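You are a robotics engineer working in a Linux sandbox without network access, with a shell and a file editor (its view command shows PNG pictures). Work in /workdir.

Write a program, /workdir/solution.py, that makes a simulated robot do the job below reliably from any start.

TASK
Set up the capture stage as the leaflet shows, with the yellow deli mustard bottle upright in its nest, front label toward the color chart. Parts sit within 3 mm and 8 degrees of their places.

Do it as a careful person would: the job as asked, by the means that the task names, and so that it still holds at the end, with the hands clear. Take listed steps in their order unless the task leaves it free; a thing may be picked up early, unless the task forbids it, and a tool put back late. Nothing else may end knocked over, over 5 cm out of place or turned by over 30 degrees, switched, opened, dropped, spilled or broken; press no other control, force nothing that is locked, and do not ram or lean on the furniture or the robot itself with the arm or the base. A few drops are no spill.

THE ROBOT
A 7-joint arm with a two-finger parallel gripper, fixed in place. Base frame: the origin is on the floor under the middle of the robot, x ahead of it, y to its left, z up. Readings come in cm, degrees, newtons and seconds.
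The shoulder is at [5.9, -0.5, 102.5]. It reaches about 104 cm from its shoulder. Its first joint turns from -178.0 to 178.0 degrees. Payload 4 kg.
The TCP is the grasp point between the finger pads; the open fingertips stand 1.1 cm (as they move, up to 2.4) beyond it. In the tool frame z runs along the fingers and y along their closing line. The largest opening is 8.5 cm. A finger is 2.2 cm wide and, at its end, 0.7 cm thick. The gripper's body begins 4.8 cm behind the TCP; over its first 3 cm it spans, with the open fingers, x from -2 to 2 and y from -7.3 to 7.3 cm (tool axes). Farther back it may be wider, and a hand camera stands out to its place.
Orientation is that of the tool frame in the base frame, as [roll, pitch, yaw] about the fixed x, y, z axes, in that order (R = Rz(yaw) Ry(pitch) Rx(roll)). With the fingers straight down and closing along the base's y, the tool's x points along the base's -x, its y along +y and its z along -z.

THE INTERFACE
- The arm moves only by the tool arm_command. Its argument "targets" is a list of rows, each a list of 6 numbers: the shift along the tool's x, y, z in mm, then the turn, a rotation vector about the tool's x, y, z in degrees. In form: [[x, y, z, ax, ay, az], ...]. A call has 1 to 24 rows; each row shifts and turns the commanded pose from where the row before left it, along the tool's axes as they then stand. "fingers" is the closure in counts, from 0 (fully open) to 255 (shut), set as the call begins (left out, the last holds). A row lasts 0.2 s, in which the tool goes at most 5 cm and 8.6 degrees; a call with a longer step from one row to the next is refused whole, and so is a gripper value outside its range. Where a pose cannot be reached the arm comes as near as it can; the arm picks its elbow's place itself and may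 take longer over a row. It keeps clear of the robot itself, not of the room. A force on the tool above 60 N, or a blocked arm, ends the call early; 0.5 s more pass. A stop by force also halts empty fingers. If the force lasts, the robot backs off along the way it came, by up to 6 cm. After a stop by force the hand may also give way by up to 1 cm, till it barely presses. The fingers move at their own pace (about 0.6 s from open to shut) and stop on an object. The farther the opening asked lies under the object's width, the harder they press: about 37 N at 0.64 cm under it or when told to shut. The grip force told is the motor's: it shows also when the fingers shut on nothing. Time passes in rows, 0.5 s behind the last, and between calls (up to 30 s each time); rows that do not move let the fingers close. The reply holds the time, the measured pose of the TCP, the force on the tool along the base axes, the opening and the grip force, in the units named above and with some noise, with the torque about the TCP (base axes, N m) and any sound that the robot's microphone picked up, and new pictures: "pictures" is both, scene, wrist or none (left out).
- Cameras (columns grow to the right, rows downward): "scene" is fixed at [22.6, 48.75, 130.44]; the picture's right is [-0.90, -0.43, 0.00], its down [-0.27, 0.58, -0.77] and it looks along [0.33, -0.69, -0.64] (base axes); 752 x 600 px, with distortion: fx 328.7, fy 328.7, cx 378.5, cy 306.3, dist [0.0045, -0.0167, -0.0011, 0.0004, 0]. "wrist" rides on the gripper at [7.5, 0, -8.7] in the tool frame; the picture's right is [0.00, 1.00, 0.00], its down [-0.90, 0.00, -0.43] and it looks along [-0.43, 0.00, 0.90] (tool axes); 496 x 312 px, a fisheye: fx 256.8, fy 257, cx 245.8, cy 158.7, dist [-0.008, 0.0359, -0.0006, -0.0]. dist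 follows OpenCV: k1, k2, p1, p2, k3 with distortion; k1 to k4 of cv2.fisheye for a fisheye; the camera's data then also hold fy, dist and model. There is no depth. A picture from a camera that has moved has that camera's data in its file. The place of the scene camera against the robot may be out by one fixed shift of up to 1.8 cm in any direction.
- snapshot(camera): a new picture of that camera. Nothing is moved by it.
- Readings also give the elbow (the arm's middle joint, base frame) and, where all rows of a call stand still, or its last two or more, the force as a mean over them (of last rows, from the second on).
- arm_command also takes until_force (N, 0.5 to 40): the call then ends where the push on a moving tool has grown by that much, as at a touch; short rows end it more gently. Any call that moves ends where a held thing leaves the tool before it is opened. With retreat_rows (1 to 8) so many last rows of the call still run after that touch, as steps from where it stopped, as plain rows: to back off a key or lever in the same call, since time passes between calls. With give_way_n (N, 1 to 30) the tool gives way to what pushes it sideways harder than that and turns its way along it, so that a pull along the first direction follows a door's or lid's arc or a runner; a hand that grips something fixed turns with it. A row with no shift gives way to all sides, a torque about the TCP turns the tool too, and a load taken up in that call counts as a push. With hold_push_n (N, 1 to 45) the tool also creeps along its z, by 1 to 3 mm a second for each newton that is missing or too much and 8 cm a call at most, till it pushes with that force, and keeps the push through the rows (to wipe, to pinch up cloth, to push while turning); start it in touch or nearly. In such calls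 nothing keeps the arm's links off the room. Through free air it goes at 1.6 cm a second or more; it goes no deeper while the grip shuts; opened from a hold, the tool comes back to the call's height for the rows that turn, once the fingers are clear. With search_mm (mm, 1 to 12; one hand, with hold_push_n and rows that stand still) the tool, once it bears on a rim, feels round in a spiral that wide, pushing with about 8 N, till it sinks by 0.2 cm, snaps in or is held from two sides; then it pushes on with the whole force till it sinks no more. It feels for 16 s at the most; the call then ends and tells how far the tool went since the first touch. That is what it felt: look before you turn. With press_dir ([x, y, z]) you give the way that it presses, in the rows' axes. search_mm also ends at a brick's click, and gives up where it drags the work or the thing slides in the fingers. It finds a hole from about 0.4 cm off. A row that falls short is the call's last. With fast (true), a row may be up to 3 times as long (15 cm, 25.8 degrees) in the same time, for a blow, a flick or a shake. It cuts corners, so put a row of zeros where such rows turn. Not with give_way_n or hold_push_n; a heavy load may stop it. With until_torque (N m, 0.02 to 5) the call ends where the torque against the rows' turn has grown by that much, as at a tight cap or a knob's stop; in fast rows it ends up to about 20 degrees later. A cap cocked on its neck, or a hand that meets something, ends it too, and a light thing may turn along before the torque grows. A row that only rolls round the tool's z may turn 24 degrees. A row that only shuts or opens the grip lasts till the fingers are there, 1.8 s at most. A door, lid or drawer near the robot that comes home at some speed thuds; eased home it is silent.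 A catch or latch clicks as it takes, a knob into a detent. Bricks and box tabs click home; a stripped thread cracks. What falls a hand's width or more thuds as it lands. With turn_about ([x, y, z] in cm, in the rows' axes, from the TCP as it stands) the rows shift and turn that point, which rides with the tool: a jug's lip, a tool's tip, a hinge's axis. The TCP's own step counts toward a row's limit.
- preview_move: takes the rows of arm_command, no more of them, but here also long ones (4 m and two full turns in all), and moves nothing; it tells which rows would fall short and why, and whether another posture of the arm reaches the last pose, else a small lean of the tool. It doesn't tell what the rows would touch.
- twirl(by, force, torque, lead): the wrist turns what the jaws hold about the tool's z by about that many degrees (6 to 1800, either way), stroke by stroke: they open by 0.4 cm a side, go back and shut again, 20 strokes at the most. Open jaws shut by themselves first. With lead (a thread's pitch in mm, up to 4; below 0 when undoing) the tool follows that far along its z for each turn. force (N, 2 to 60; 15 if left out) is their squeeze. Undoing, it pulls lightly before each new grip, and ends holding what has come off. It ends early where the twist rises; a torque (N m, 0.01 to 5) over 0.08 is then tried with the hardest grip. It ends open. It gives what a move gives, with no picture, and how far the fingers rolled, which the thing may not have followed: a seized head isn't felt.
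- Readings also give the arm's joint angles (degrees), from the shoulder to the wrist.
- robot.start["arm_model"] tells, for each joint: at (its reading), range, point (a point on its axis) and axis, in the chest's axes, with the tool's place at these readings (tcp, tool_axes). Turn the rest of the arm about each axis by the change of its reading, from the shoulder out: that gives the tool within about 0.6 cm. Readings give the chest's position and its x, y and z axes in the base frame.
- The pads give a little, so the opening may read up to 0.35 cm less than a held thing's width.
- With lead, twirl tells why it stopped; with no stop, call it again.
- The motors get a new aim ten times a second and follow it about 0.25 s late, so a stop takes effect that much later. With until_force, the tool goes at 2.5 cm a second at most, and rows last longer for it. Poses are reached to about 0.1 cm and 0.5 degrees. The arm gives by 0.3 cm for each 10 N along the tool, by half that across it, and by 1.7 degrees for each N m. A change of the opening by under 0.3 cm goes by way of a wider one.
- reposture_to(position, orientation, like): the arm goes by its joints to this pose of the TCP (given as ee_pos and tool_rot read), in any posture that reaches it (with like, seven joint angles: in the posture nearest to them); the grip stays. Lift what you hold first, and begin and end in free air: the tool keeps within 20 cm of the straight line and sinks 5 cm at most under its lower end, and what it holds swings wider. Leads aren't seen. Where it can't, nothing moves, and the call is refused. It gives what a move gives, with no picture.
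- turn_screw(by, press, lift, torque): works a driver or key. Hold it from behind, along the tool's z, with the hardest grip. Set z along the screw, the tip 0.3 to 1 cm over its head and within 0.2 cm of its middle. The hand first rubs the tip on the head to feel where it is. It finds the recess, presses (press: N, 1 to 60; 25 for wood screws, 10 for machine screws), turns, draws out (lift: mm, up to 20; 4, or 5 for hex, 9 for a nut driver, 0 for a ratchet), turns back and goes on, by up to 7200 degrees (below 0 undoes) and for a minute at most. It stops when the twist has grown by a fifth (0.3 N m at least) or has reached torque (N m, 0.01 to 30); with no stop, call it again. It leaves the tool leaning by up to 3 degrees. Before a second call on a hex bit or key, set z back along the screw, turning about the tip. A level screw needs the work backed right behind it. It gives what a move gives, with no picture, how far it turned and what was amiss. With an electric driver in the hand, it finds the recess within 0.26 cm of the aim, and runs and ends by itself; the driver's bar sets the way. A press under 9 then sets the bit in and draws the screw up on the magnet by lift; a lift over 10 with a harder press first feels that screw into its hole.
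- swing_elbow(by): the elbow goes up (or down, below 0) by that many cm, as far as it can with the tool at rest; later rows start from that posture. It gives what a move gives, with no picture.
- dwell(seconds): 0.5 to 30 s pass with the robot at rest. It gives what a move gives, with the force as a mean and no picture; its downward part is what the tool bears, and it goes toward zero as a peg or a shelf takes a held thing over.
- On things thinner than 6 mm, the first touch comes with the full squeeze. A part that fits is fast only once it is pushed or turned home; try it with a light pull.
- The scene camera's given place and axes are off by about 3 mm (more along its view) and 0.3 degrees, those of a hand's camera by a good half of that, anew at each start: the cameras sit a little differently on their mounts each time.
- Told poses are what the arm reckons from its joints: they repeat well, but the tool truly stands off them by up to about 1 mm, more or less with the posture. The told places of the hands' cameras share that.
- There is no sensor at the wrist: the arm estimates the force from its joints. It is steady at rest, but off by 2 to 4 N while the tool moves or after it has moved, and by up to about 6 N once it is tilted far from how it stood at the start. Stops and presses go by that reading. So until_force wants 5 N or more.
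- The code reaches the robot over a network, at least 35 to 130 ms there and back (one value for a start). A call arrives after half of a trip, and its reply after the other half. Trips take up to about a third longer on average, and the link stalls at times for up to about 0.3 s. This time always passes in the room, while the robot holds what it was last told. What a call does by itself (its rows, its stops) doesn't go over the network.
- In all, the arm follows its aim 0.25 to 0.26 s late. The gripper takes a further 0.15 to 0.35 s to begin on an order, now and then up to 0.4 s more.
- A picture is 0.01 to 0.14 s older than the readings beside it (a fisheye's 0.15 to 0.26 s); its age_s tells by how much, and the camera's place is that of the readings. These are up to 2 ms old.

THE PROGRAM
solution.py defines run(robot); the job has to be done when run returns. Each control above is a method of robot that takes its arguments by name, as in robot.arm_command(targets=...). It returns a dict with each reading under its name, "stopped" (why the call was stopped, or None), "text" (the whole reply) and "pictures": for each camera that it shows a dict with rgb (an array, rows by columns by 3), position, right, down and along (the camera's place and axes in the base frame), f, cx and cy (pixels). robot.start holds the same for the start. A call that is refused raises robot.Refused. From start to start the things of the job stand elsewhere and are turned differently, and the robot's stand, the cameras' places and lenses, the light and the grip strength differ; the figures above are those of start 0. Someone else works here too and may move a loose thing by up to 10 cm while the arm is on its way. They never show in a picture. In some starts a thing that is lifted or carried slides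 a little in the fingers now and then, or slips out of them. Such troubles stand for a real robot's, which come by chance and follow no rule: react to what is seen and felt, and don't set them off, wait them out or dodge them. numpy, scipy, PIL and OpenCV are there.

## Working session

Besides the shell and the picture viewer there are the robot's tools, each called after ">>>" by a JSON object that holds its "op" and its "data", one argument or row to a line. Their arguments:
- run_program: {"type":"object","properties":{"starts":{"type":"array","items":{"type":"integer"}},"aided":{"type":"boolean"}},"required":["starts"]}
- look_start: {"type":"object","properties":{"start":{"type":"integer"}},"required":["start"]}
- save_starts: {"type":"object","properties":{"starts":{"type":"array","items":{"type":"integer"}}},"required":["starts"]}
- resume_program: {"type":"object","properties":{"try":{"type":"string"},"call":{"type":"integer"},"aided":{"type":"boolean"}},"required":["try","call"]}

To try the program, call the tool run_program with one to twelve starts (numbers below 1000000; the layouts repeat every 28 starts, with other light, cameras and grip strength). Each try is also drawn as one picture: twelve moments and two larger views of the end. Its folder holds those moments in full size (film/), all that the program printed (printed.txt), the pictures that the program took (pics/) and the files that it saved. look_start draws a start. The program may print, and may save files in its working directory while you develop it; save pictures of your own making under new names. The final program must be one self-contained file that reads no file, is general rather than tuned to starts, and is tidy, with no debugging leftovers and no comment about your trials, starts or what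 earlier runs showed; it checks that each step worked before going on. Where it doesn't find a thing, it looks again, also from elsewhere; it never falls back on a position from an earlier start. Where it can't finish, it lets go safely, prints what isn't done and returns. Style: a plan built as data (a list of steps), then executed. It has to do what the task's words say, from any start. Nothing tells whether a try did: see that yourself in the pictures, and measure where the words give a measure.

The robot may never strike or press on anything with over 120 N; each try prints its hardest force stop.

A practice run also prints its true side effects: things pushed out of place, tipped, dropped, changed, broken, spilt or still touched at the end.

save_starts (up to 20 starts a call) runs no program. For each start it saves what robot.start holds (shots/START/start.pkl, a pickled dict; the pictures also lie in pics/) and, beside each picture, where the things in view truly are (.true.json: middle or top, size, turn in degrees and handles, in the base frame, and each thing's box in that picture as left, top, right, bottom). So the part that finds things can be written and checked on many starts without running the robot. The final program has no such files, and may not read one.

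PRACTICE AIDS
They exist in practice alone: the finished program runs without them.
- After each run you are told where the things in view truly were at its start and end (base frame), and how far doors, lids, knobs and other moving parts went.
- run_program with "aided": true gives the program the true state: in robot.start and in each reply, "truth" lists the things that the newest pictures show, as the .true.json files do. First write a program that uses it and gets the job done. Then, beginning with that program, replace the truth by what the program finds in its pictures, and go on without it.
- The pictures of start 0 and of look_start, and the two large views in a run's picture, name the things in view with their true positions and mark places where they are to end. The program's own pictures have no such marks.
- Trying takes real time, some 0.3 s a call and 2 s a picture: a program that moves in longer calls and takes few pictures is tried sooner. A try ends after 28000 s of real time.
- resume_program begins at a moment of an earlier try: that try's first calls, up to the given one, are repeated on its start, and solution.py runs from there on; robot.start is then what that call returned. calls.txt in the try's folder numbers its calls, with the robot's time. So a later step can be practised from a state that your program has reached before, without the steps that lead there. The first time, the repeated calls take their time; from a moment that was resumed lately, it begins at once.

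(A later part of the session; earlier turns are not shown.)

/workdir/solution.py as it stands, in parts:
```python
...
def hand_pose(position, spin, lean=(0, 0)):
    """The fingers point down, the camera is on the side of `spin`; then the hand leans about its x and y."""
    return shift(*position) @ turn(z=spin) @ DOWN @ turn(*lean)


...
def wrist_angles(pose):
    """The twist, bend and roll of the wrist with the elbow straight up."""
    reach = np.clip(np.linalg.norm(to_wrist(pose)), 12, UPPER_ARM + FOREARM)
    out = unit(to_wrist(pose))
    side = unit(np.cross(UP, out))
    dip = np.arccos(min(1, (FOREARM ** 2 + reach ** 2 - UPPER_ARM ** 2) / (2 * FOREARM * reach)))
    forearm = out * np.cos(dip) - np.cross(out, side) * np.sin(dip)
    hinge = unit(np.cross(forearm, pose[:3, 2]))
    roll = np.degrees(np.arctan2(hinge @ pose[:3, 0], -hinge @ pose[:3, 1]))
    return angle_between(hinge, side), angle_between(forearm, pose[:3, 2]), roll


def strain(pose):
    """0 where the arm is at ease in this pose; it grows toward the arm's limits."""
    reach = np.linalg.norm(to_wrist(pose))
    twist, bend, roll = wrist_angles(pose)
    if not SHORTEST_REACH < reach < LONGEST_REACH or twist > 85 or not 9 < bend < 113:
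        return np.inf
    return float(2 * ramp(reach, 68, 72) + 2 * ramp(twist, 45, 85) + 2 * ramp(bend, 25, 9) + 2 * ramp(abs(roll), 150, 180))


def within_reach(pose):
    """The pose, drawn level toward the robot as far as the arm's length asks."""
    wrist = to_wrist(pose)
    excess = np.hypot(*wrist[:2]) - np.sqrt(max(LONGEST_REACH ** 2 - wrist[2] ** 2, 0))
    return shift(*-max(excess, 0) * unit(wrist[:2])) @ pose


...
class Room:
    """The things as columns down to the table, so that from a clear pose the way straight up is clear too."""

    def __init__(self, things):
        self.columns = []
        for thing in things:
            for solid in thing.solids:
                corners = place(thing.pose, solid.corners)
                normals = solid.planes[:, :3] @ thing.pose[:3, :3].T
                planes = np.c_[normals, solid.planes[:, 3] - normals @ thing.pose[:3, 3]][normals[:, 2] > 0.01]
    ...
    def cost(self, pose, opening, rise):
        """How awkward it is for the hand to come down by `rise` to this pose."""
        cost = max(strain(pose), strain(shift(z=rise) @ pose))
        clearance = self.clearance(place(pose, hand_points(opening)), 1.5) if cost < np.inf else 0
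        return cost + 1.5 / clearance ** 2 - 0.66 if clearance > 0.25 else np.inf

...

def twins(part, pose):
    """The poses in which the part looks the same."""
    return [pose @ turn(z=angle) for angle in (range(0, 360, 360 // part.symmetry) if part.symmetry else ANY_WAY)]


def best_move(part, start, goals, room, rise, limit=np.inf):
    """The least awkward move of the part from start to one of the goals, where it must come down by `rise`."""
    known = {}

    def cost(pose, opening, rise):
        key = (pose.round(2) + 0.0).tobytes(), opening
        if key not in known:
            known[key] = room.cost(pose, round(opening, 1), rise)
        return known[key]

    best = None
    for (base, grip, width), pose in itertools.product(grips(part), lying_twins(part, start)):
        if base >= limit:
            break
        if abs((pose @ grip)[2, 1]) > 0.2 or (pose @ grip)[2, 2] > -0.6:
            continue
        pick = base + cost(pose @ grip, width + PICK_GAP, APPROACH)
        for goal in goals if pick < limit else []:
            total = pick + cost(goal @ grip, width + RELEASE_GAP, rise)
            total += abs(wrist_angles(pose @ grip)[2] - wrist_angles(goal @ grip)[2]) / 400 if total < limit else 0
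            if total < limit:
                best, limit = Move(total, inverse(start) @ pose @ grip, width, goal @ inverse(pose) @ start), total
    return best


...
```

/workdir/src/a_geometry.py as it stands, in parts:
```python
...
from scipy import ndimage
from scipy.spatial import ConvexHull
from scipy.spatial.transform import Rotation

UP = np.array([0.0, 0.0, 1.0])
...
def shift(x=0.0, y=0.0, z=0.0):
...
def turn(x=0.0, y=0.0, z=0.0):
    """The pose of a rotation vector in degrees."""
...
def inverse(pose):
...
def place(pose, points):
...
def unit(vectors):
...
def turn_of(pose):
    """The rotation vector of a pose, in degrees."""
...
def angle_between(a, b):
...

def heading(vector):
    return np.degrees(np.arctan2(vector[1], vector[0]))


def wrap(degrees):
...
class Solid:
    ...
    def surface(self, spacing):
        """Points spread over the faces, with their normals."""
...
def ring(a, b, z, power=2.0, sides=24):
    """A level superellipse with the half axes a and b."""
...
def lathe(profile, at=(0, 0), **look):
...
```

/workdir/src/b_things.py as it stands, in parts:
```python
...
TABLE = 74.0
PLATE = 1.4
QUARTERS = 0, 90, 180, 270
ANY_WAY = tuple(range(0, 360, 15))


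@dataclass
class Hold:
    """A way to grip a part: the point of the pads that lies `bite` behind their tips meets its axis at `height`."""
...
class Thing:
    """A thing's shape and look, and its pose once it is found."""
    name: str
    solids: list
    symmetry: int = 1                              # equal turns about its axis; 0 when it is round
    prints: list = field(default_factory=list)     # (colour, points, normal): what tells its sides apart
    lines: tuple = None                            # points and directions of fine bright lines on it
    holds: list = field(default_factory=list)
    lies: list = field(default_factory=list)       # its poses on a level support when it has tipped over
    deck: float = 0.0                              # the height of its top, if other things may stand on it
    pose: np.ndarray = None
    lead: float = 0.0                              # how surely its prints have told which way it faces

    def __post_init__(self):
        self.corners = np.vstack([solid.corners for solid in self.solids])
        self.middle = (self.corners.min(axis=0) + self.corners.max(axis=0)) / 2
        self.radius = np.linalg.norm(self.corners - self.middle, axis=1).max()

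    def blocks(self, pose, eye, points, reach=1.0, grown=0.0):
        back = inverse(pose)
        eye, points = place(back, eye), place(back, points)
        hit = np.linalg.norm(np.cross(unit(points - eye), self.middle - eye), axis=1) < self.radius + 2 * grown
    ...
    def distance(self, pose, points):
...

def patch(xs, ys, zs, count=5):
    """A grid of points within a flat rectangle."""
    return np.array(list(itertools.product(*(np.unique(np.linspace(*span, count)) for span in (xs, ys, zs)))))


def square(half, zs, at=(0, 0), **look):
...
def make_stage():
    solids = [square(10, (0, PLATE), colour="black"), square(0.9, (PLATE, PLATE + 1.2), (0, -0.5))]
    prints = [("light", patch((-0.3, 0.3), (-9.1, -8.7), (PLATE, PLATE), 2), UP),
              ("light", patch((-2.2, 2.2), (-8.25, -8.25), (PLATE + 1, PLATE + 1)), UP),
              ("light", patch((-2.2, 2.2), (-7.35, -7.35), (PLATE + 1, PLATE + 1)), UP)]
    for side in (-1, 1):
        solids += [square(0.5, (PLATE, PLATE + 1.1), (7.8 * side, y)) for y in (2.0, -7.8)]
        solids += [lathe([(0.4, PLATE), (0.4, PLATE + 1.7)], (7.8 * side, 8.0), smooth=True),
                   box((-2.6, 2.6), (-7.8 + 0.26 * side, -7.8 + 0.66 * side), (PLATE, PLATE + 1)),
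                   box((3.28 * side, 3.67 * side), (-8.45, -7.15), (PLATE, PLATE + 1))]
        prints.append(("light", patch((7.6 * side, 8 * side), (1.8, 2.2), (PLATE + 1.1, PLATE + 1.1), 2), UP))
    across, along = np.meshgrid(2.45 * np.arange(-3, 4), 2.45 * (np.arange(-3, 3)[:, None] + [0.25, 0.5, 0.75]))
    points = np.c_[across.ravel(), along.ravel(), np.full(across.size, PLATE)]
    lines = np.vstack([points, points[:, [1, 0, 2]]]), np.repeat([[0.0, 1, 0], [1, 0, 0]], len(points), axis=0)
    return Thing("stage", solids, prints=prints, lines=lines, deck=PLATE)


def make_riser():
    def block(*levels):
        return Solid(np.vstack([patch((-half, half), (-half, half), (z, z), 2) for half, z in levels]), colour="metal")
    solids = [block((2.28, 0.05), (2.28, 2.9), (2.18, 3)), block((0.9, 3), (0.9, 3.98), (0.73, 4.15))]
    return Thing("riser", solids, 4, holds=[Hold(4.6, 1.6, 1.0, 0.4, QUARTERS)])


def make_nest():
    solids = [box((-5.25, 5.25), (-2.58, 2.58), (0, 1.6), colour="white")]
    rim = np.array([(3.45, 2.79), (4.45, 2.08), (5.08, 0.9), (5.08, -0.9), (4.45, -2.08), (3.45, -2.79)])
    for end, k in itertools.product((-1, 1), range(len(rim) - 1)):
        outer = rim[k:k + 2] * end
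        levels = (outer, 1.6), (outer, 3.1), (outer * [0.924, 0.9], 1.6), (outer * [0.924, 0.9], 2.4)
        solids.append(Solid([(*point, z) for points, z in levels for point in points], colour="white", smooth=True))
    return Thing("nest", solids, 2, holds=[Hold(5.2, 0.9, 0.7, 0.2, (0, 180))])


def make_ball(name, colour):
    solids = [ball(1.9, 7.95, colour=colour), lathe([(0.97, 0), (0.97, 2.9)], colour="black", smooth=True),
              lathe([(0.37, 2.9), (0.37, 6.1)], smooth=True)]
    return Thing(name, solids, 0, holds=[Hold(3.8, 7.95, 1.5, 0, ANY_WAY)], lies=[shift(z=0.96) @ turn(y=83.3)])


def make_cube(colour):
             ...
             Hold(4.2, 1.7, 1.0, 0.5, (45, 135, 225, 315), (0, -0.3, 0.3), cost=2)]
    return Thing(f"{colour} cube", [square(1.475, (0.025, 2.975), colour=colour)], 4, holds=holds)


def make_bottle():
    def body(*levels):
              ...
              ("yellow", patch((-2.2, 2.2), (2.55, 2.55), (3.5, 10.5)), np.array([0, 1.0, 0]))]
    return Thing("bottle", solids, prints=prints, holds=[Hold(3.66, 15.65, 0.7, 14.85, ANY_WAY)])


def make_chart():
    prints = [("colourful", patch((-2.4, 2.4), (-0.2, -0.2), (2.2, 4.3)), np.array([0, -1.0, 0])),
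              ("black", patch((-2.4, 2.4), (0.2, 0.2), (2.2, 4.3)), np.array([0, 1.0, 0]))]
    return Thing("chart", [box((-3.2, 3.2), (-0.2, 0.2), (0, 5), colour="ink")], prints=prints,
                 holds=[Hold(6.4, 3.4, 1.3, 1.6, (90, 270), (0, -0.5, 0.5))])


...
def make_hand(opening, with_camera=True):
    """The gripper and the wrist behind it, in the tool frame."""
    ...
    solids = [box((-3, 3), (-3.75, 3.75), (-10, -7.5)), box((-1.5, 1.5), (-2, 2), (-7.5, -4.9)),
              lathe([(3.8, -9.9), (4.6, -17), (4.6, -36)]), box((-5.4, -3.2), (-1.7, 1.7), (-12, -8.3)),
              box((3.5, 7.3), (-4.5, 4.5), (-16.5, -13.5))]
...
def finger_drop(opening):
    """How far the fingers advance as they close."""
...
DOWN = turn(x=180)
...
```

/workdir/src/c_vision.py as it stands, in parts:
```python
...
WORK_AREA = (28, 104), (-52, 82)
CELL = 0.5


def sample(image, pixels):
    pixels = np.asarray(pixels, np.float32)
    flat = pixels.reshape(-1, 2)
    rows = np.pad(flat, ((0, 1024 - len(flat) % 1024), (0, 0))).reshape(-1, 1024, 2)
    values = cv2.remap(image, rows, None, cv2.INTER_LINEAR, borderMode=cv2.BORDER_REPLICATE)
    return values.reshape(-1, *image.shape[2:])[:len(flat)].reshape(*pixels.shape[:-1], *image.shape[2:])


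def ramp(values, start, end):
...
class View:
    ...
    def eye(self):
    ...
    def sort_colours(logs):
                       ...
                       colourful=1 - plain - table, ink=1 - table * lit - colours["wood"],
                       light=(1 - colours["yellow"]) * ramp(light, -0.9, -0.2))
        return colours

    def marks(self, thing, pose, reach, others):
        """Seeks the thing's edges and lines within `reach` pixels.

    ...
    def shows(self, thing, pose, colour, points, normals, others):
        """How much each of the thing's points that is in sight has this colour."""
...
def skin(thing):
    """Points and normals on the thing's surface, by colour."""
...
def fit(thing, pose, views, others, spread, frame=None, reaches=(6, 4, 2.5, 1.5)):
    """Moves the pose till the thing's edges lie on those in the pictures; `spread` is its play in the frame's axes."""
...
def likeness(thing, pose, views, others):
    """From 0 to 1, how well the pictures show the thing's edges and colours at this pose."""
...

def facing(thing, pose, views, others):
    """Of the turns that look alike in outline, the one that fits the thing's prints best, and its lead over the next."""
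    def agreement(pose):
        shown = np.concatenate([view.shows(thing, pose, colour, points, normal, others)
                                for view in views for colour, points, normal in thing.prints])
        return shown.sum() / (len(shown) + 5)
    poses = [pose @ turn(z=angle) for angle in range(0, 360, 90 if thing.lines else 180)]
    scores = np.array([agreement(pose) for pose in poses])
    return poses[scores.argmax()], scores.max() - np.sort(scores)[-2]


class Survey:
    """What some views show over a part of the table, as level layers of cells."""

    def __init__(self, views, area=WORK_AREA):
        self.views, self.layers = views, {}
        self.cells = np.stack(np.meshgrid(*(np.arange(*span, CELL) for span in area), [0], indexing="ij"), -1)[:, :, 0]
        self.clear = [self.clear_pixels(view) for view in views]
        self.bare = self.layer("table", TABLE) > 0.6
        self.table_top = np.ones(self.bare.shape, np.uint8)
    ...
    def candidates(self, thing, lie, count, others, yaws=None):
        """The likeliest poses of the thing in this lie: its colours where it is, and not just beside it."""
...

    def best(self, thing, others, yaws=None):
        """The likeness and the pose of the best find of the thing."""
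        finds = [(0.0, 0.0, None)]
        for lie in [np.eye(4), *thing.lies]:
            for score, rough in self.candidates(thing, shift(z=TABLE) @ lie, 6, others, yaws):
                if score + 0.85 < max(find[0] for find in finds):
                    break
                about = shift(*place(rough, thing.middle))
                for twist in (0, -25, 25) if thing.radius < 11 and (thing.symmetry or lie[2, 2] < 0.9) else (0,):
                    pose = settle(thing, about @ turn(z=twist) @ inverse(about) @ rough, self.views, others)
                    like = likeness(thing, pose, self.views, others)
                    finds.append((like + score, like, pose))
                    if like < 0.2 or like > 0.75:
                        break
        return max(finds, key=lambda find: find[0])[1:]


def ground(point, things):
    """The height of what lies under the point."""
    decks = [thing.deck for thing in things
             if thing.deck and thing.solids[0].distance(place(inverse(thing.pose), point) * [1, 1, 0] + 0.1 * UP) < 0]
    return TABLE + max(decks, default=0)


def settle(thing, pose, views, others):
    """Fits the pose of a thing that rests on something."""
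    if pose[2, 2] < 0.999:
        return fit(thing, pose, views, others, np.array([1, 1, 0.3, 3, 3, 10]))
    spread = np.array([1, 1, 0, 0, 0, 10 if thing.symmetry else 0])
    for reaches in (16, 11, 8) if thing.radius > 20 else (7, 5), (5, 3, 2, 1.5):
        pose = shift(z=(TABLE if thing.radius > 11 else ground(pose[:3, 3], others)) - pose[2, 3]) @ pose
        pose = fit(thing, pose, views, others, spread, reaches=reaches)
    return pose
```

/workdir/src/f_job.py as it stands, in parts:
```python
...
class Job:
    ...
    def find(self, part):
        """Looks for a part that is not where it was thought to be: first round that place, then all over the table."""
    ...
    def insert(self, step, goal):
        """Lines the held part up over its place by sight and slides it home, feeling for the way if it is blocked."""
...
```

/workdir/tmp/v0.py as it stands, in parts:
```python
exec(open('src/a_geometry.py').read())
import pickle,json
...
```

View /workdir/tmp/a.png

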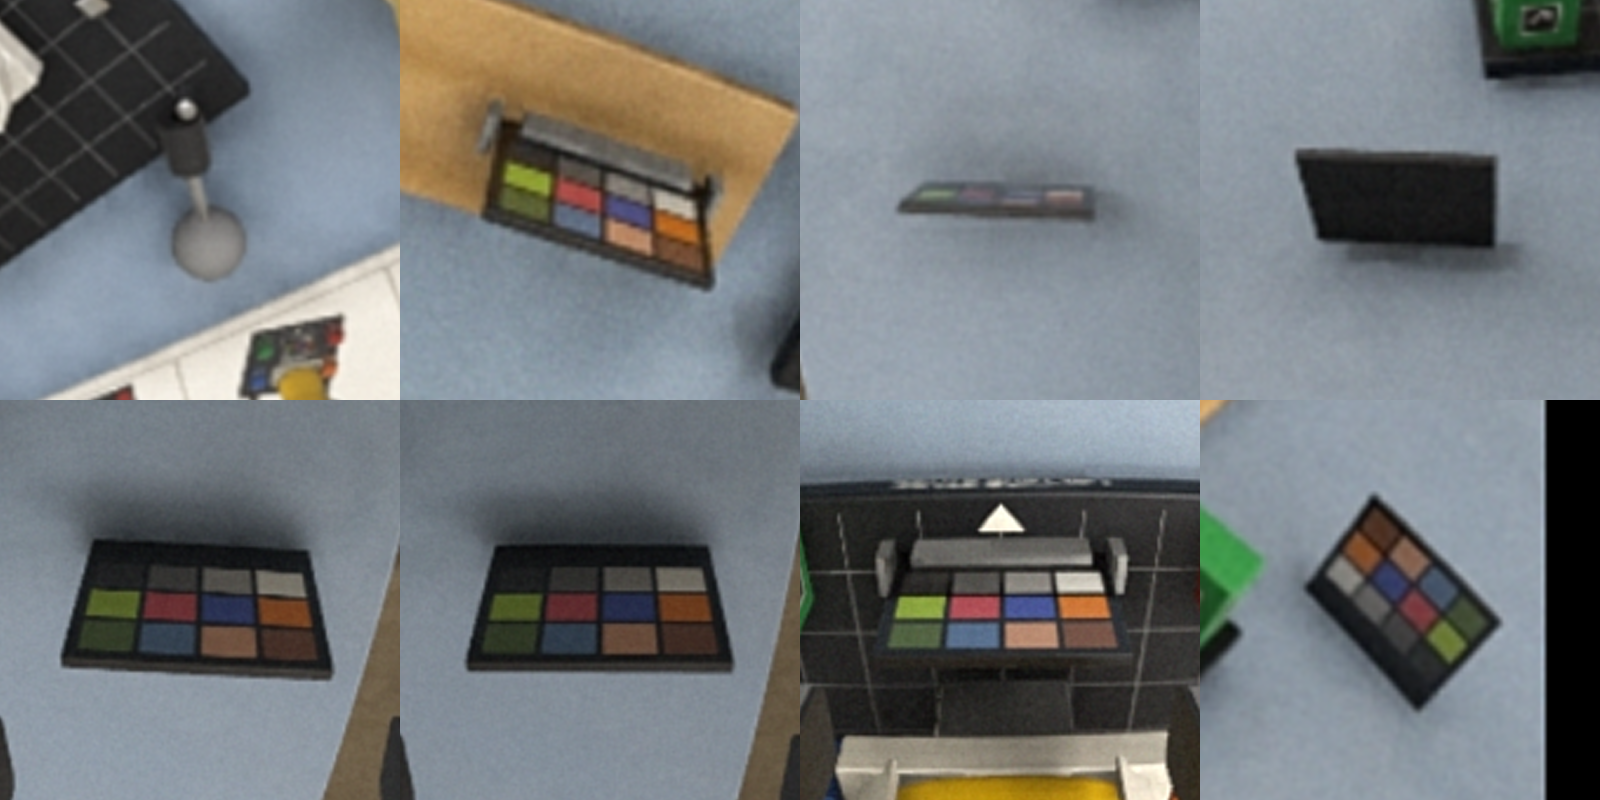

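```bash
cd /workdir && cp -r src tmp/src_014 && cat > src/d_planning.py <<'E'


# ---------------------------------------------------------------- planning

SHOULDER = np.array([6.0, 0.0, 102.5])
UPPER_ARM, FOREARM, WRIST_TO_TCP = 42.08, 31.43, 31.0
LONGEST_REACH, SHORTEST_REACH = 72.3, 28.0
LEANS = 0, 5, -5, 10, -10, 18, -18, 25, -25, 32, -32, 40, -40, 47, -47
PICK_GAP, RELEASE_GAP = 1.6, 0.8     # how much wider than the part the fingers open
APPROACH = 5.0                       # the hand comes straight down to a part from this height
ROW_TURN = 7.5                       # degrees in one row of a move


def hand_pose(position, spin, lean=(0, 0)):
    """The fingers point down, the camera is on the side of `spin`; then the hand leans about its x and y."""
    return shift(*position) @ turn(z=spin) @ DOWN @ turn(*lean)


def spin_and_lean(pose):
    level = swing_to(pose[:3, 2], -UP) @ pose
    return heading(level[:3, 0]), turn_of(inverse(level) @ pose)[:2]


def to_wrist(pose):
    return pose[:3, 3] - WRIST_TO_TCP * pose[:3, 2] - SHOULDER


def wrist_angles(pose):
    """The twist, bend and roll of the wrist with the elbow straight up."""
    reach = np.clip(np.linalg.norm(to_wrist(pose)), 12, UPPER_ARM + FOREARM)
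    out = unit(to_wrist(pose))
    side = unit(np.cross(UP, out))
    dip = np.arccos(min(1, (FOREARM ** 2 + reach ** 2 - UPPER_ARM ** 2) / (2 * FOREARM * reach)))
    forearm = out * np.cos(dip) - np.cross(out, side) * np.sin(dip)
    hinge = unit(np.cross(forearm, pose[:3, 2]))
    roll = np.degrees(np.arctan2(hinge @ pose[:3, 0], -hinge @ pose[:3, 1]))
    return angle_between(hinge, side), angle_between(forearm, pose[:3, 2]), roll


def strain(pose):
    """0 where the arm is at ease in this pose; it grows toward the arm's limits."""
    reach = np.linalg.norm(to_wrist(pose))
    if not SHORTEST_REACH < reach < LONGEST_REACH + 0.01:
        return np.inf
    twist, bend, _ = wrist_angles(pose)
    if twist > 85 or not 9 < bend < 113:
        return np.inf
    return float(2 * ramp(reach, 68, 72) + 2 * ramp(twist, 45, 85) + 2 * ramp(bend, 25, 9))


def rolls(pose, other=None):
    """The (cost, roll) of the wrist's two ways round to the pose, with the turn between that and another roll."""
    roll = wrist_angles(pose)[2]
    return [(float(np.interp(abs(way), (150, 180, 195, 205), (0, 1.5, 3, 50))) + abs(way - (way if other is None else other)) / 100, way)
            for way in (roll, roll - 360 * np.sign(roll))]


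def within_reach(pose):
    """The pose, drawn level toward the robot as far as the arm's length asks."""
    wrist = to_wrist(pose)
    excess = np.hypot(*wrist[:2]) - np.sqrt(max(LONGEST_REACH ** 2 - wrist[2] ** 2, 0))
    return shift(*-max(excess, 0) * unit(wrist[:2])) @ pose


def line(start, end, step):
    """Poses after start up to end, the shortest way."""
    travel, twist = end[:3, 3] - start[:3, 3], turn_of(inverse(start) @ end)
    count = int(max(np.linalg.norm(travel) / step, np.linalg.norm(twist) / ROW_TURN)) + 1
    return [shift(*part * travel) @ start @ turn(*part * twist) for part in np.arange(1, count + 1) / count]


def spread_points(solids, spacing):
    return np.vstack([points for solid in solids
                      for points in (solid.corners[::len(solid.corners) // 30 + 1],
                                     solid.surface(spacing * max(1, solid.radius / 3.5))[0])])


@functools.lru_cache
def hand_points(opening, spacing=0.55):
    return spread_points(make_hand(min(opening, 8.5)).solids, spacing)


def swell(heights, radius):
    """The highest value within the radius round each cell."""
    size = 2 * round(radius / CELL) + 1
    return cv2.dilate(heights, cv2.getStructuringElement(cv2.MORPH_ELLIPSE, (size, size)))


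def cell_of(points):
    index = ((points[:, :2] - CELLS[0, 0, :2]) / CELL).round().astype(int)
    return tuple(np.clip(index, 0, np.array(CELLS.shape[:2]) - 1).T)


def safest_track(start, end, risk):
    """The level waypoints from start to end along which the cells' risks add up least."""
    spots = np.vstack([start, end, CELLS[::4, ::4, :2].reshape(-1, 2)])
    risks = risk[cell_of(spots)]
    a, b = KDTree(spots).query_pairs(4.6, output_type="ndarray").T
    costs = np.linalg.norm(spots[a] - spots[b], axis=1) * (risks[a] + risks[b]) + 0.01
    _, onward = dijkstra(coo_matrix((costs, (a, b)), (len(spots),) * 2), False, 1, return_predecessors=True)
    track = [0]
    while track[-1] != 1:
        track.append(onward[track[-1]] if onward[track[-1]] >= 0 else 1)
    return spots[track]


class Room:
    """The things as columns down to the table, so that from a clear pose the way straight up is clear too."""

    FLOOR_SHARE = 8                  # a gap over a floor counts so many times, since its height is well known

    def __init__(self, things):
        self.columns, self.costs = [], {}
        for thing in things:
            for solid in thing.solids:
                corners = place(thing.pose, solid.corners)
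                normals = solid.planes[:, :3] @ thing.pose[:3, :3].T
                roofs = np.c_[normals, solid.planes[:, 3] - normals @ thing.pose[:3, 3]][normals[:, 2] > 0.01]
                roofs *= self.FLOOR_SHARE if thing.deck and solid is thing.solids[0] else 1
                walls = np.insert(ConvexHull(corners[:, :2]).equations, 2, 0, axis=1)
                self.columns.append((corners.min(axis=0) * [1, 1, 0], corners.max(axis=0), np.vstack([roofs, walls])))

    @functools.cached_property
    def heights(self):
        """How high the things reach over each cell."""
        heights = np.full(CELLS.shape[:2], TABLE, np.float32)
        for start, end, planes in self.columns:
            (top, bottom), (left, right) = cell_of(np.array([start - CELL, end + CELL]))
            cells = np.s_[top:bottom + 1, left:right + 1]
            levels, roof = CELLS[cells] @ planes[:, :3].T + planes[:, 3], planes[:, 2] > 0
            tops = np.minimum((-levels[..., roof] / planes[roof, 2]).min(axis=-1), end[2])
            heights[cells] = np.maximum(heights[cells], tops * (levels[..., ~roof].max(axis=-1) < 0.75 * CELL))
        return heights

    def clearance(self, points, enough=3.0):
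        low, high = points.min(axis=0) - enough, points.max(axis=0) + enough
        least = min(enough, self.FLOOR_SHARE * (points[:, 2].min() - TABLE))
        for start, end, planes in self.columns:
            if least < 0:
                break
            if np.all(start < high) and np.all(end > low):
                near = points[np.all((points > start - least) & (points < end + least), axis=1)]
                least = (near @ planes[:, :3].T + planes[:, 3]).max(axis=1).min(initial=least)
        return least

    def cost(self, pose, opening, rise):
        """How awkward it is for the hand to come down by `rise` to this pose."""
        if pose[2, 2] > -0.6 or abs(pose[2, 1]) > 0.4:
            return np.inf
        key = (pose.round(2) + 0.0).tobytes(), round(opening, 1), rise
        if key not in self.costs:
            cost = (angle_between(pose[:3, 2], -UP) / 31) ** 2 + max(strain(pose), strain(shift(z=rise) @ pose))
            clearance = self.clearance(place(pose, hand_points(key[1])), 1.5) if cost < np.inf else 0
            self.costs[key] = cost + 1.5 / clearance ** 2 - 0.66 if clearance > 0.25 else np.inf
        return self.costs[key]

    def risks(self, size, headroom, table_top):
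        """For each cell, how bad it is to carry a part there: over things, high up, near an edge or hardly in reach."""
        below, beside = swell(self.heights, size + 2.5) - TABLE, swell(self.heights, 9.5) - TABLE - headroom
        edge = ndimage.distance_transform_edt(table_top) * CELL
        reach = np.linalg.norm((CELLS - SHOULDER)[..., :2], axis=-1)
        return 1 + 2 * (below > 0.2) + np.maximum(below, beside) / 1.5 + 4 * ramp(edge, 10, 2) + 20 * ramp(abs(reach - 53), 20, 30)

    def flight(self, start, end, swing, points, track, centre, margin, lowest, step):
        """Poses from above start to above end, as low as keeps the hand's `points` a margin off everything.

        The point `centre` of the hand follows the track, and the hand spins by `swing` where that is easiest."""
        (spin, lean), (_, end_lean) = spin_and_lean(start), spin_and_lean(end)
        lengths = np.r_[0, np.cumsum(np.linalg.norm(np.diff(track, axis=0), axis=1) + 1e-6)]
        turning, roof = abs(swing) + np.linalg.norm(end_lean - lean), swell(self.heights, margin + 0.5) + margin

        def lifted(pose):
            above = place(pose, points)
            return shift(z=max((roof[cell_of(above)] - above[:, 2]).max(), 0)) @ pose

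        options = []
        for window in [(0, 1), (0, 0.3), (0.2, 0.5), (0.5, 0.8), (0.7, 1)][:5 if turning > 25 else 1]:
            parts = np.linspace(0, 1, 200)
            rows = np.cumsum(np.maximum(lengths[-1] / 200 / step, turning * np.gradient(ramp(parts, *window)) / ROW_TURN) + 1e-6)
            poses = []
            for part in np.interp(np.linspace(rows[0], rows[-1], int(rows[-1]) + 2), rows, parts):
                turned = ramp(part, *window)
                pose = hand_pose((0, 0, lowest), spin + turned * swing, lean + turned * (end_lean - lean))
                at = np.array([np.interp(part * lengths[-1], lengths, values) for values in track.T])
                poses.append(lifted(within_reach(lifted(shift(*at - place(pose, centre)[:2]) @ pose))))
            needed = ndimage.maximum_filter1d([pose[2, 3] for pose in poses], 3)
            needed[[0, -1]] = np.maximum(needed[[0, -1]], [start[2, 3], end[2, 3]])
            apart = abs(np.subtract.outer(*[np.arange(len(poses))] * 2))
            heights = (needed - 0.75 * step * apart).max(axis=1)
            poses = [within_reach(shift(z=height - pose[2, 3]) @ pose) for pose, height in zip(poses, heights)]
            options.append((sum((pose[2, 3] - heights.min()) / 3 + 1 + min(strain(pose), 40) for pose in poses), poses))
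        return min(options, key=lambda option: option[0])[1]


@dataclass
class Move:
    """A grip on a part, as the hand's pose in the part's frame, the wrist's roll for it, and where the part is to go."""
    cost: float
    grip: np.ndarray
    width: float
    roll: float
    goal: np.ndarray


@functools.lru_cache
def grips(part, up):
    """The (cost, grip, width) of each way to take the part while `up`, in its frame, points up; the handiest first."""
    found, up = [], np.array(up)
    for hold in part.holds:
        tips = patch((-1.1, 1.1), (-hold.width / 2 - 0.7, hold.width / 2 + 0.7), (hold.bite, hold.bite), 2)
        for angle, side, lean in itertools.product(hold.headings, hold.sides, LEANS):
            pads = turn(z=angle) @ shift(side, 0, hold.height) @ DOWN
            across, slant, along = -up @ pads[:3, :3]
            if abs(slant) > 0.4:
                continue
            pads = pads @ turn(y=np.degrees(np.arctan2(across, along)) + lean)
            for axis, floor in ((UP, hold.floor), (up, (part.corners @ up).min() + 0.1)):
                pads = shift(*axis * max(floor - (place(pads, tips) @ axis).min(), 0)) @ pads
            grip = pads @ shift(z=hold.bite - 1.1 - finger_drop(hold.width))
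            hand = hand_points(round(hold.width + PICK_GAP, 1), 1.0)
            if up[2] > 0.99 or part.distance(np.eye(4), place(grip, hand)).min() > 0.1:
                found.append((hold.cost + 1.5 * abs(side) + (5 * slant) ** 2, abs(lean), grip, hold.width))
    return [(cost, grip, width) for cost, _, grip, width in sorted(found, key=lambda find: find[0] + (find[1] / 22) ** 2)]


def best_move(part, start, goals, room, rise, limit=np.inf):
    """The least awkward move of the part from start to one of the goals, where it must come down by `rise`."""
    best = None
    for cost, grip, width in grips(part, tuple(start[2, :3].round(2))):
        cost += room.cost(start @ grip, width + PICK_GAP, APPROACH) if cost < limit else 0
        for goal in goals if cost < limit else []:
            total = cost + room.cost(goal @ grip, width + RELEASE_GAP, rise)
            if total < limit:
                winding, roll = min((first + min(rolls(goal @ grip, roll))[0], roll) for first, roll in rolls(start @ grip))
                if total + winding < limit:
                    best, limit = Move(total + winding, grip, width, roll, goal), total + winding
    return best
E
cat > src/e_arm.py <<'E'


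# ---------------------------------------------------------------- the arm

class Trouble(Exception):
    """Something did not go as planned."""


class FellShort(Trouble):
    """The arm did not get to a pose."""


class Arm:
    """Every move starts from the measured pose, so that what the joints lag behind does not add up."""

    def __init__(self, robot):
        self.robot, self.reading = robot, robot.start
        self.width = None                          # of what the fingers hold

    @property
    def pose(self):
        pose = shift(*self.reading["ee_pos"])
        pose[:3, :3] = Rotation.from_euler("xyz", self.reading["tool_rot"], degrees=True).as_matrix()
        return pose

    @property
    def opening(self):
        return self.reading["opening"]

    @property
    def roll(self):
        """The wrist's roll as it would be with the elbow straight up, counted on past half a turn."""
        joint = self.reading["joint angles"][6]
        return joint + wrap(wrist_angles(self.pose)[2] - joint)

    def command(self, rows, **options):
        self.reading = self.robot.arm_command(targets=[[float(value) for value in row] for row in rows], **options)
        if self.width and self.opening < self.width - 0.7:
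            self.width = None
            raise Trouble("it slipped out of the grip")

    def follow(self, poses, **options):
        """Moves through the poses. False if a touch ended the move."""
        steps = [inverse(a) @ b for a, b in zip([self.pose, *poses], poses)]
        rows = [[*step[:3, 3] * 10, *turn_of(step)] for step in steps]
        for first in range(0, len(rows), 24):
            self.command(rows[first:first + 24], **options)
            if self.reading["stopped"]:
                return False
            left = inverse(self.pose) @ poses[:first + 24][-1]
            if np.linalg.norm(left[:3, 3]) > 2 or np.linalg.norm(turn_of(left)) > 6:
                raise FellShort("the arm fell short of its pose")
        return True

    def sweep(self, poses):
        """A move through free air, slowing down at its end."""
        if not self.follow([*poses, poses[-1]]):
            raise Trouble(f"the arm was stopped ({self.reading['stopped']})")

    def go(self, pose, step=3.0):
        self.sweep([within_reach(pose) for pose in line(self.pose, pose, step)])

    def feel(self, pose, step, force=9):
        """A slow, straight move that ends at a touch. True if there was none."""
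        return self.follow(line(self.pose, pose, step), until_force=force)

    def open(self, opening):
        self.width = None
        self.command([[0] * 6], fingers=int(np.clip(30 * (8.5 - opening), 0, 255)))

    def close(self):
        self.command([[0] * 6], fingers=255)
        self.command([[0] * 6])

    def picture(self):
        self.command([[0] * 6], pictures="wrist")
        return self.reading["pictures"]["wrist"]

    def swing(self, pose, roll):
        """How far the hand must spin on its way to the pose, for the wrist to end at this roll."""
        swing = wrap(spin_and_lean(pose)[0] - spin_and_lean(self.pose)[0])
        plain_roll = self.roll + swing - wrap(heading(to_wrist(pose)) - heading(to_wrist(self.pose)))
        return swing + 360 * round((roll - plain_roll) / 360)

    def is_awkward(self):
        _, shoulder, swivel, _, twist, bend, _ = self.reading["joint angles"]
        return shoulder < -25 or abs(swivel) > 45 or abs(twist) > 110 or bend < 0

    def straighten(self, pose):
        """Takes the pose, high above the table, with the elbow straight up."""
        _, bend, roll = wrist_angles(pose)
        self.reading = self.robot.reposture_to(
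            position=pose[:3, 3].tolist(),
            orientation=Rotation.from_matrix(pose[:3, :3]).as_euler("xyz", degrees=True).tolist(),
            like=[float(heading(to_wrist(pose))), 5.0, 0.0, 100.0, 0.0, float(bend), float(roll)])
E
python3 - <<'E'
def sub(f,pairs):
    s=open(f).read()
    for a,b in pairs:
        assert s.count(a)==1,(f,a,s.count(a))
        s=s.replace(a,b)
    open(f,'w').write(s)
sub('src/a_geometry.py',[
("from scipy.spatial import ConvexHull\n","from scipy.sparse import coo_matrix\nfrom scipy.sparse.csgraph import dijkstra\nfrom scipy.spatial import ConvexHull, KDTree\n"),
("def heading(vector):",'''def swing_to(a, b):
    """The least turn that brings the direction a to b."""
    return turn(*unit(np.cross(a, b)) * angle_between(a, b))


def about(point, rotation):
    """The rotation, made about this point."""
    return shift(*point) @ rotation @ shift(*-np.asarray(point))


def heading(vector):'''),
])
sub('src/b_things.py',[
("    lies: list = field(default_factory=list)       # its poses on a level support when it has tipped over\n",
 "    flips: tuple = ()                              # turns about its middle that only its prints tell apart\n    tips: tuple = ()                               # turns from upright to the other ways in which it can lie\n"),
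("        self.radius = np.linalg.norm(self.corners - self.middle, axis=1).max()\n\n    def blocks(self, pose",
 "        self.radius = np.linalg.norm(self.corners - self.middle, axis=1).max()\n        centred = (turn(*tip) @ shift(*-self.middle) for tip in self.tips)\n        self.lies = [shift(z=-place(pose, self.corners)[:, 2].min()) @ pose for pose in centred]\n\n    def blocks(self, pose"),
("def patch(xs",'''def twins(part, pose):
    """The poses in which the part looks the same."""
    return [pose @ turn(z=angle) for angle in (range(0, 360, 360 // part.symmetry) if part.symmetry else ANY_WAY)]


def patch(xs'''),
("ANY_WAY = tuple(range(0, 360, 15))\n","ANY_WAY = tuple(range(0, 360, 15))\nOTHER_FACES = (90, 0, 0), (-90, 0, 0), (0, 90, 0), (0, -90, 0), (0, 180, 0)\n"),
("prints=prints, lines=lines, deck=PLATE)","prints=prints, lines=lines, flips=((0, 0, 90), (0, 0, 180), (0, 0, -90)), deck=PLATE)"),
("holds=[Hold(4.6, 1.6, 1.0, 0.4, QUARTERS)])","holds=[Hold(4.6, 1.6, 1.0, 0.4, QUARTERS)], tips=OTHER_FACES)"),
("holds=[Hold(5.2, 0.9, 0.7, 0.2, (0, 180))])","holds=[Hold(5.2, 0.9, 0.7, 0.2, (0, 180))], tips=OTHER_FACES)"),
("lies=[shift(z=0.96) @ turn(y=83.3)])","tips=((0, 83.3, 0),))"),
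('''    return Thing(f"{colour} cube", [square(1.475, (0.025, 2.975), colour=colour)], 4, holds=holds)''',
'''    socket = ring(0.55, 0.55, 0, 8, 12)
    prints = [(f"smooth {colour}", socket + 3 * UP, UP), (f"patterned {colour}", socket, -UP)]
    for side in map(lambda angle: turn(z=angle), QUARTERS):
        prints.append((f"not {colour}", place(side, patch((1.5, 1.5), (-0.5, 0.5), (1.1, 2.1), 3)), side[:3, 0]))
    return Thing(f"{colour} cube", [square(1.475, (0.025, 2.975), colour=colour)], 4, prints, holds=holds,
                 flips=OTHER_FACES, tips=OTHER_FACES)'''),
("prints=prints, holds=[Hold(3.66, 15.65, 0.7, 14.85, ANY_WAY)])","prints=prints, holds=[Hold(3.66, 15.65, 0.7, 14.85, ANY_WAY)],\n                 flips=((0, 0, 180),), tips=OTHER_FACES[:2])"),
('''    prints = [("colourful", patch((-2.4, 2.4), (-0.2, -0.2), (2.2, 4.3)), np.array([0, -1.0, 0])),
              ("black", patch((-2.4, 2.4), (0.2, 0.2), (2.2, 4.3)), np.array([0, 1.0, 0]))]''',
'''    prints = [("colourful", patch((-2.3, 2.3), (-0.2, -0.2), (2.9, 4.3), 4), np.array([0, -1.0, 0])),
              ("black", patch((-2.3, 2.3), (-0.2, -0.2), (0.5, 0.5), 8), np.array([0, -1.0, 0])),
              ("black", patch((-2.3, 2.3), (0.2, 0.2), (1.4, 3.6), 4), np.array([0, 1.0, 0]))]'''),
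("                 holds=[Hold(6.4, 3.4, 1.3, 1.6, (90, 270), (0, -0.5, 0.5))])",
 "                 holds=[Hold(6.4, 3.4, 1.3, 1.6, (90, 270), (0, -0.5, 0.5))],\n                 flips=((0, 0, 180), (0, 180, 0), (180, 0, 0)), tips=OTHER_FACES)"),
("lathe([(3.8, -9.9), (4.6, -17), (4.6, -36)]), box","lathe([(3.8, -9.9), (4.6, -17), (4.6, -26)]), lathe([(4.6, -26), (7, -29), (7, -36)]),\n              box"),
])
sub('src/c_vision.py',[
("CELL = 0.5\n",'''CELL = 0.5
FREE = np.array([1.5, 1.5, 1.5, 20, 20, 20])       # the play of a pose that nothing is known of, in cm and degrees


def cells_of(area):
    return np.stack(np.meshgrid(*(np.arange(*span, CELL) for span in area), [0], indexing="ij"), -1)[:, :, 0]


CELLS = cells_of(WORK_AREA)
'''),
('''        self.cells = np.stack(np.meshgrid(*(np.arange(*span, CELL) for span in area), [0], indexing="ij"), -1)[:, :, 0]
''','''        self.cells = cells_of(area)
'''),
('''                       light=(1 - colours["yellow"]) * ramp(light, -0.9, -0.2))
''','''                       light=(1 - colours["yellow"]) * ramp(light, -0.9, -0.2))
        for name in CUBE_COLOURS:
            own = colours[name]
            colours.update({f"smooth {name}": own * (1 - busy), f"patterned {name}": own * busy, f"not {name}": 1 - own})
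'''),
])
s=open('src/b_things.py').read(); s=s.replace("QUARTERS = 0, 90",'CUBE_COLOURS = "red", "green", "blue", "orange"\nQUARTERS = 0, 90'); open('src/b_things.py','w').write(s)
s=open('src/c_vision.py').read()
a=s.index("def facing("); b=s.index("class Survey")
s=s[:a]+'''def facing(thing, pose, views, others):
    """Of the turns that look alike in outline, the one that fits the thing's prints best, and its lead over the next."""
    def agreement(pose):
        shown = np.concatenate([view.shows(thing, pose, colour, points, normal, others)
                                for view in views for colour, points, normal in thing.prints])
        return shown.sum() / (len(shown) + 5)
    poses = [pose, *(pose @ about(thing.middle, turn(*flip)) for flip in thing.flips)]
    scores = np.array([agreement(pose) for pose in poses])
    best = (scores + 0.03 * np.array([pose[2, 2] for pose in poses])).argmax()      # in doubt, the more upright
    return poses[best], scores[best] - np.delete(scores, best).max()


def is_apart(thing, pose, others, overlap):
    """Whether the thing at this pose reaches into no other by more than the overlap."""
    points = place(pose, np.vstack([thing.middle, *(points for points, _ in skin(thing).values())]))
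    return points[:, 2].min() > TABLE - overlap and all(other.distance(other.pose, points).min() > -overlap for other in others)


'''+s[b:]
a=s.index("    def best(self"); 
s=s[:a]+'''    def best(self, thing, others, yaws=None):
        """The likeness and the pose of the best find of the thing: upright, else lying, else leaning on something."""
        finds = [(0.0, 0.0, None)]

        def note(score, pose):
            like = likeness(thing, pose, self.views, others)
            finds.append((like + score, like * (not thing.holds or is_apart(thing, pose, others, 0.45)), pose))
            return like

        def found():
            return max(finds, key=lambda find: find[1] and find[0])

        for lie in [np.eye(4), *thing.lies]:
            for score, rough in self.candidates(thing, shift(z=TABLE) @ lie, 6, others, yaws):
                if score + 0.85 < found()[0]:
                    break
                for twist in (0, -25, 25) if thing.radius < 11 and (thing.symmetry or lie[2, 2] < 0.9) else (0,):
                    pose = about(place(rough, thing.middle), turn(z=twist)) @ rough
                    if not 0.2 < note(score, settle(thing, pose, self.views, others)) < 0.75:
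                        break
            if found()[1] > 0.7:
                break
        if thing.holds and len(self.views) > 1 and found()[1] < 0.75:
            for total, like, rough in sorted(finds[1:], key=lambda find: -find[0])[:3]:
                for tilt in (0, 0), (20, 0), (-20, 0), (0, 20), (0, -20):
                    pose = shift(z=0.5) @ about(place(rough, thing.middle), turn(*tilt)) @ rough
                    note(total - like - 0.06, fit(thing, pose, self.views, others, FREE, reaches=(11, 8, 6, 4, 3, 2, 1.5)))
        return found()[1:]


def ground(point, things):
    """The height of what lies under the point."""
    decks = [thing.deck for thing in things
             if thing.deck and thing.solids[0].distance(place(inverse(thing.pose), point) * [1, 1, 0] + 0.1 * UP) < 0]
    return TABLE + max(decks, default=0)


def unrolled(thing, pose):
    """A round thing that is tipped is taken as rolled so that its y is level."""
    return pose @ turn(z=heading(-pose[2])) if not thing.symmetry and pose[2, 2] < 0.9999 else pose


def settle(thing, pose, views, others):
    """Fits the pose of a thing that rests on something: squarely, if it nearly does, or else as it is seen."""
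    pose = unrolled(thing, pose)
    lie = max([np.eye(4), *thing.lies], key=lambda lie: lie[2, :3] @ pose[2, :3])
    middle, height = place(pose, thing.middle), place(lie, thing.middle)[2]
    if angle_between(lie[2, :3], pose[2, :3]) > 3 or middle[2] - height > ground(middle, others) + 0.5:
        return unrolled(thing, fit(thing, pose, views, others, np.array([1, 1, 0.15, 3, 3, 10])))
    pose = about(middle, swing_to(pose[:3, :3] @ lie[2, :3], UP)) @ pose
    spread = np.array([1, 1, 0, 0, 0, 10 if thing.symmetry or lie[2, 2] < 0.9 else 0])
    for reaches in (16, 11, 8) if thing.radius > 20 else (7, 5), (5, 3, 2, 1.5):
        middle = place(pose, thing.middle)
        pose = shift(z=(TABLE if thing.radius > 11 else ground(middle, others)) + height - middle[2]) @ pose
        pose = fit(thing, pose, views, others, spread, reaches=reaches)
    return pose
'''
open('src/c_vision.py','w').write(s)
E
```

```text
(no output)
```

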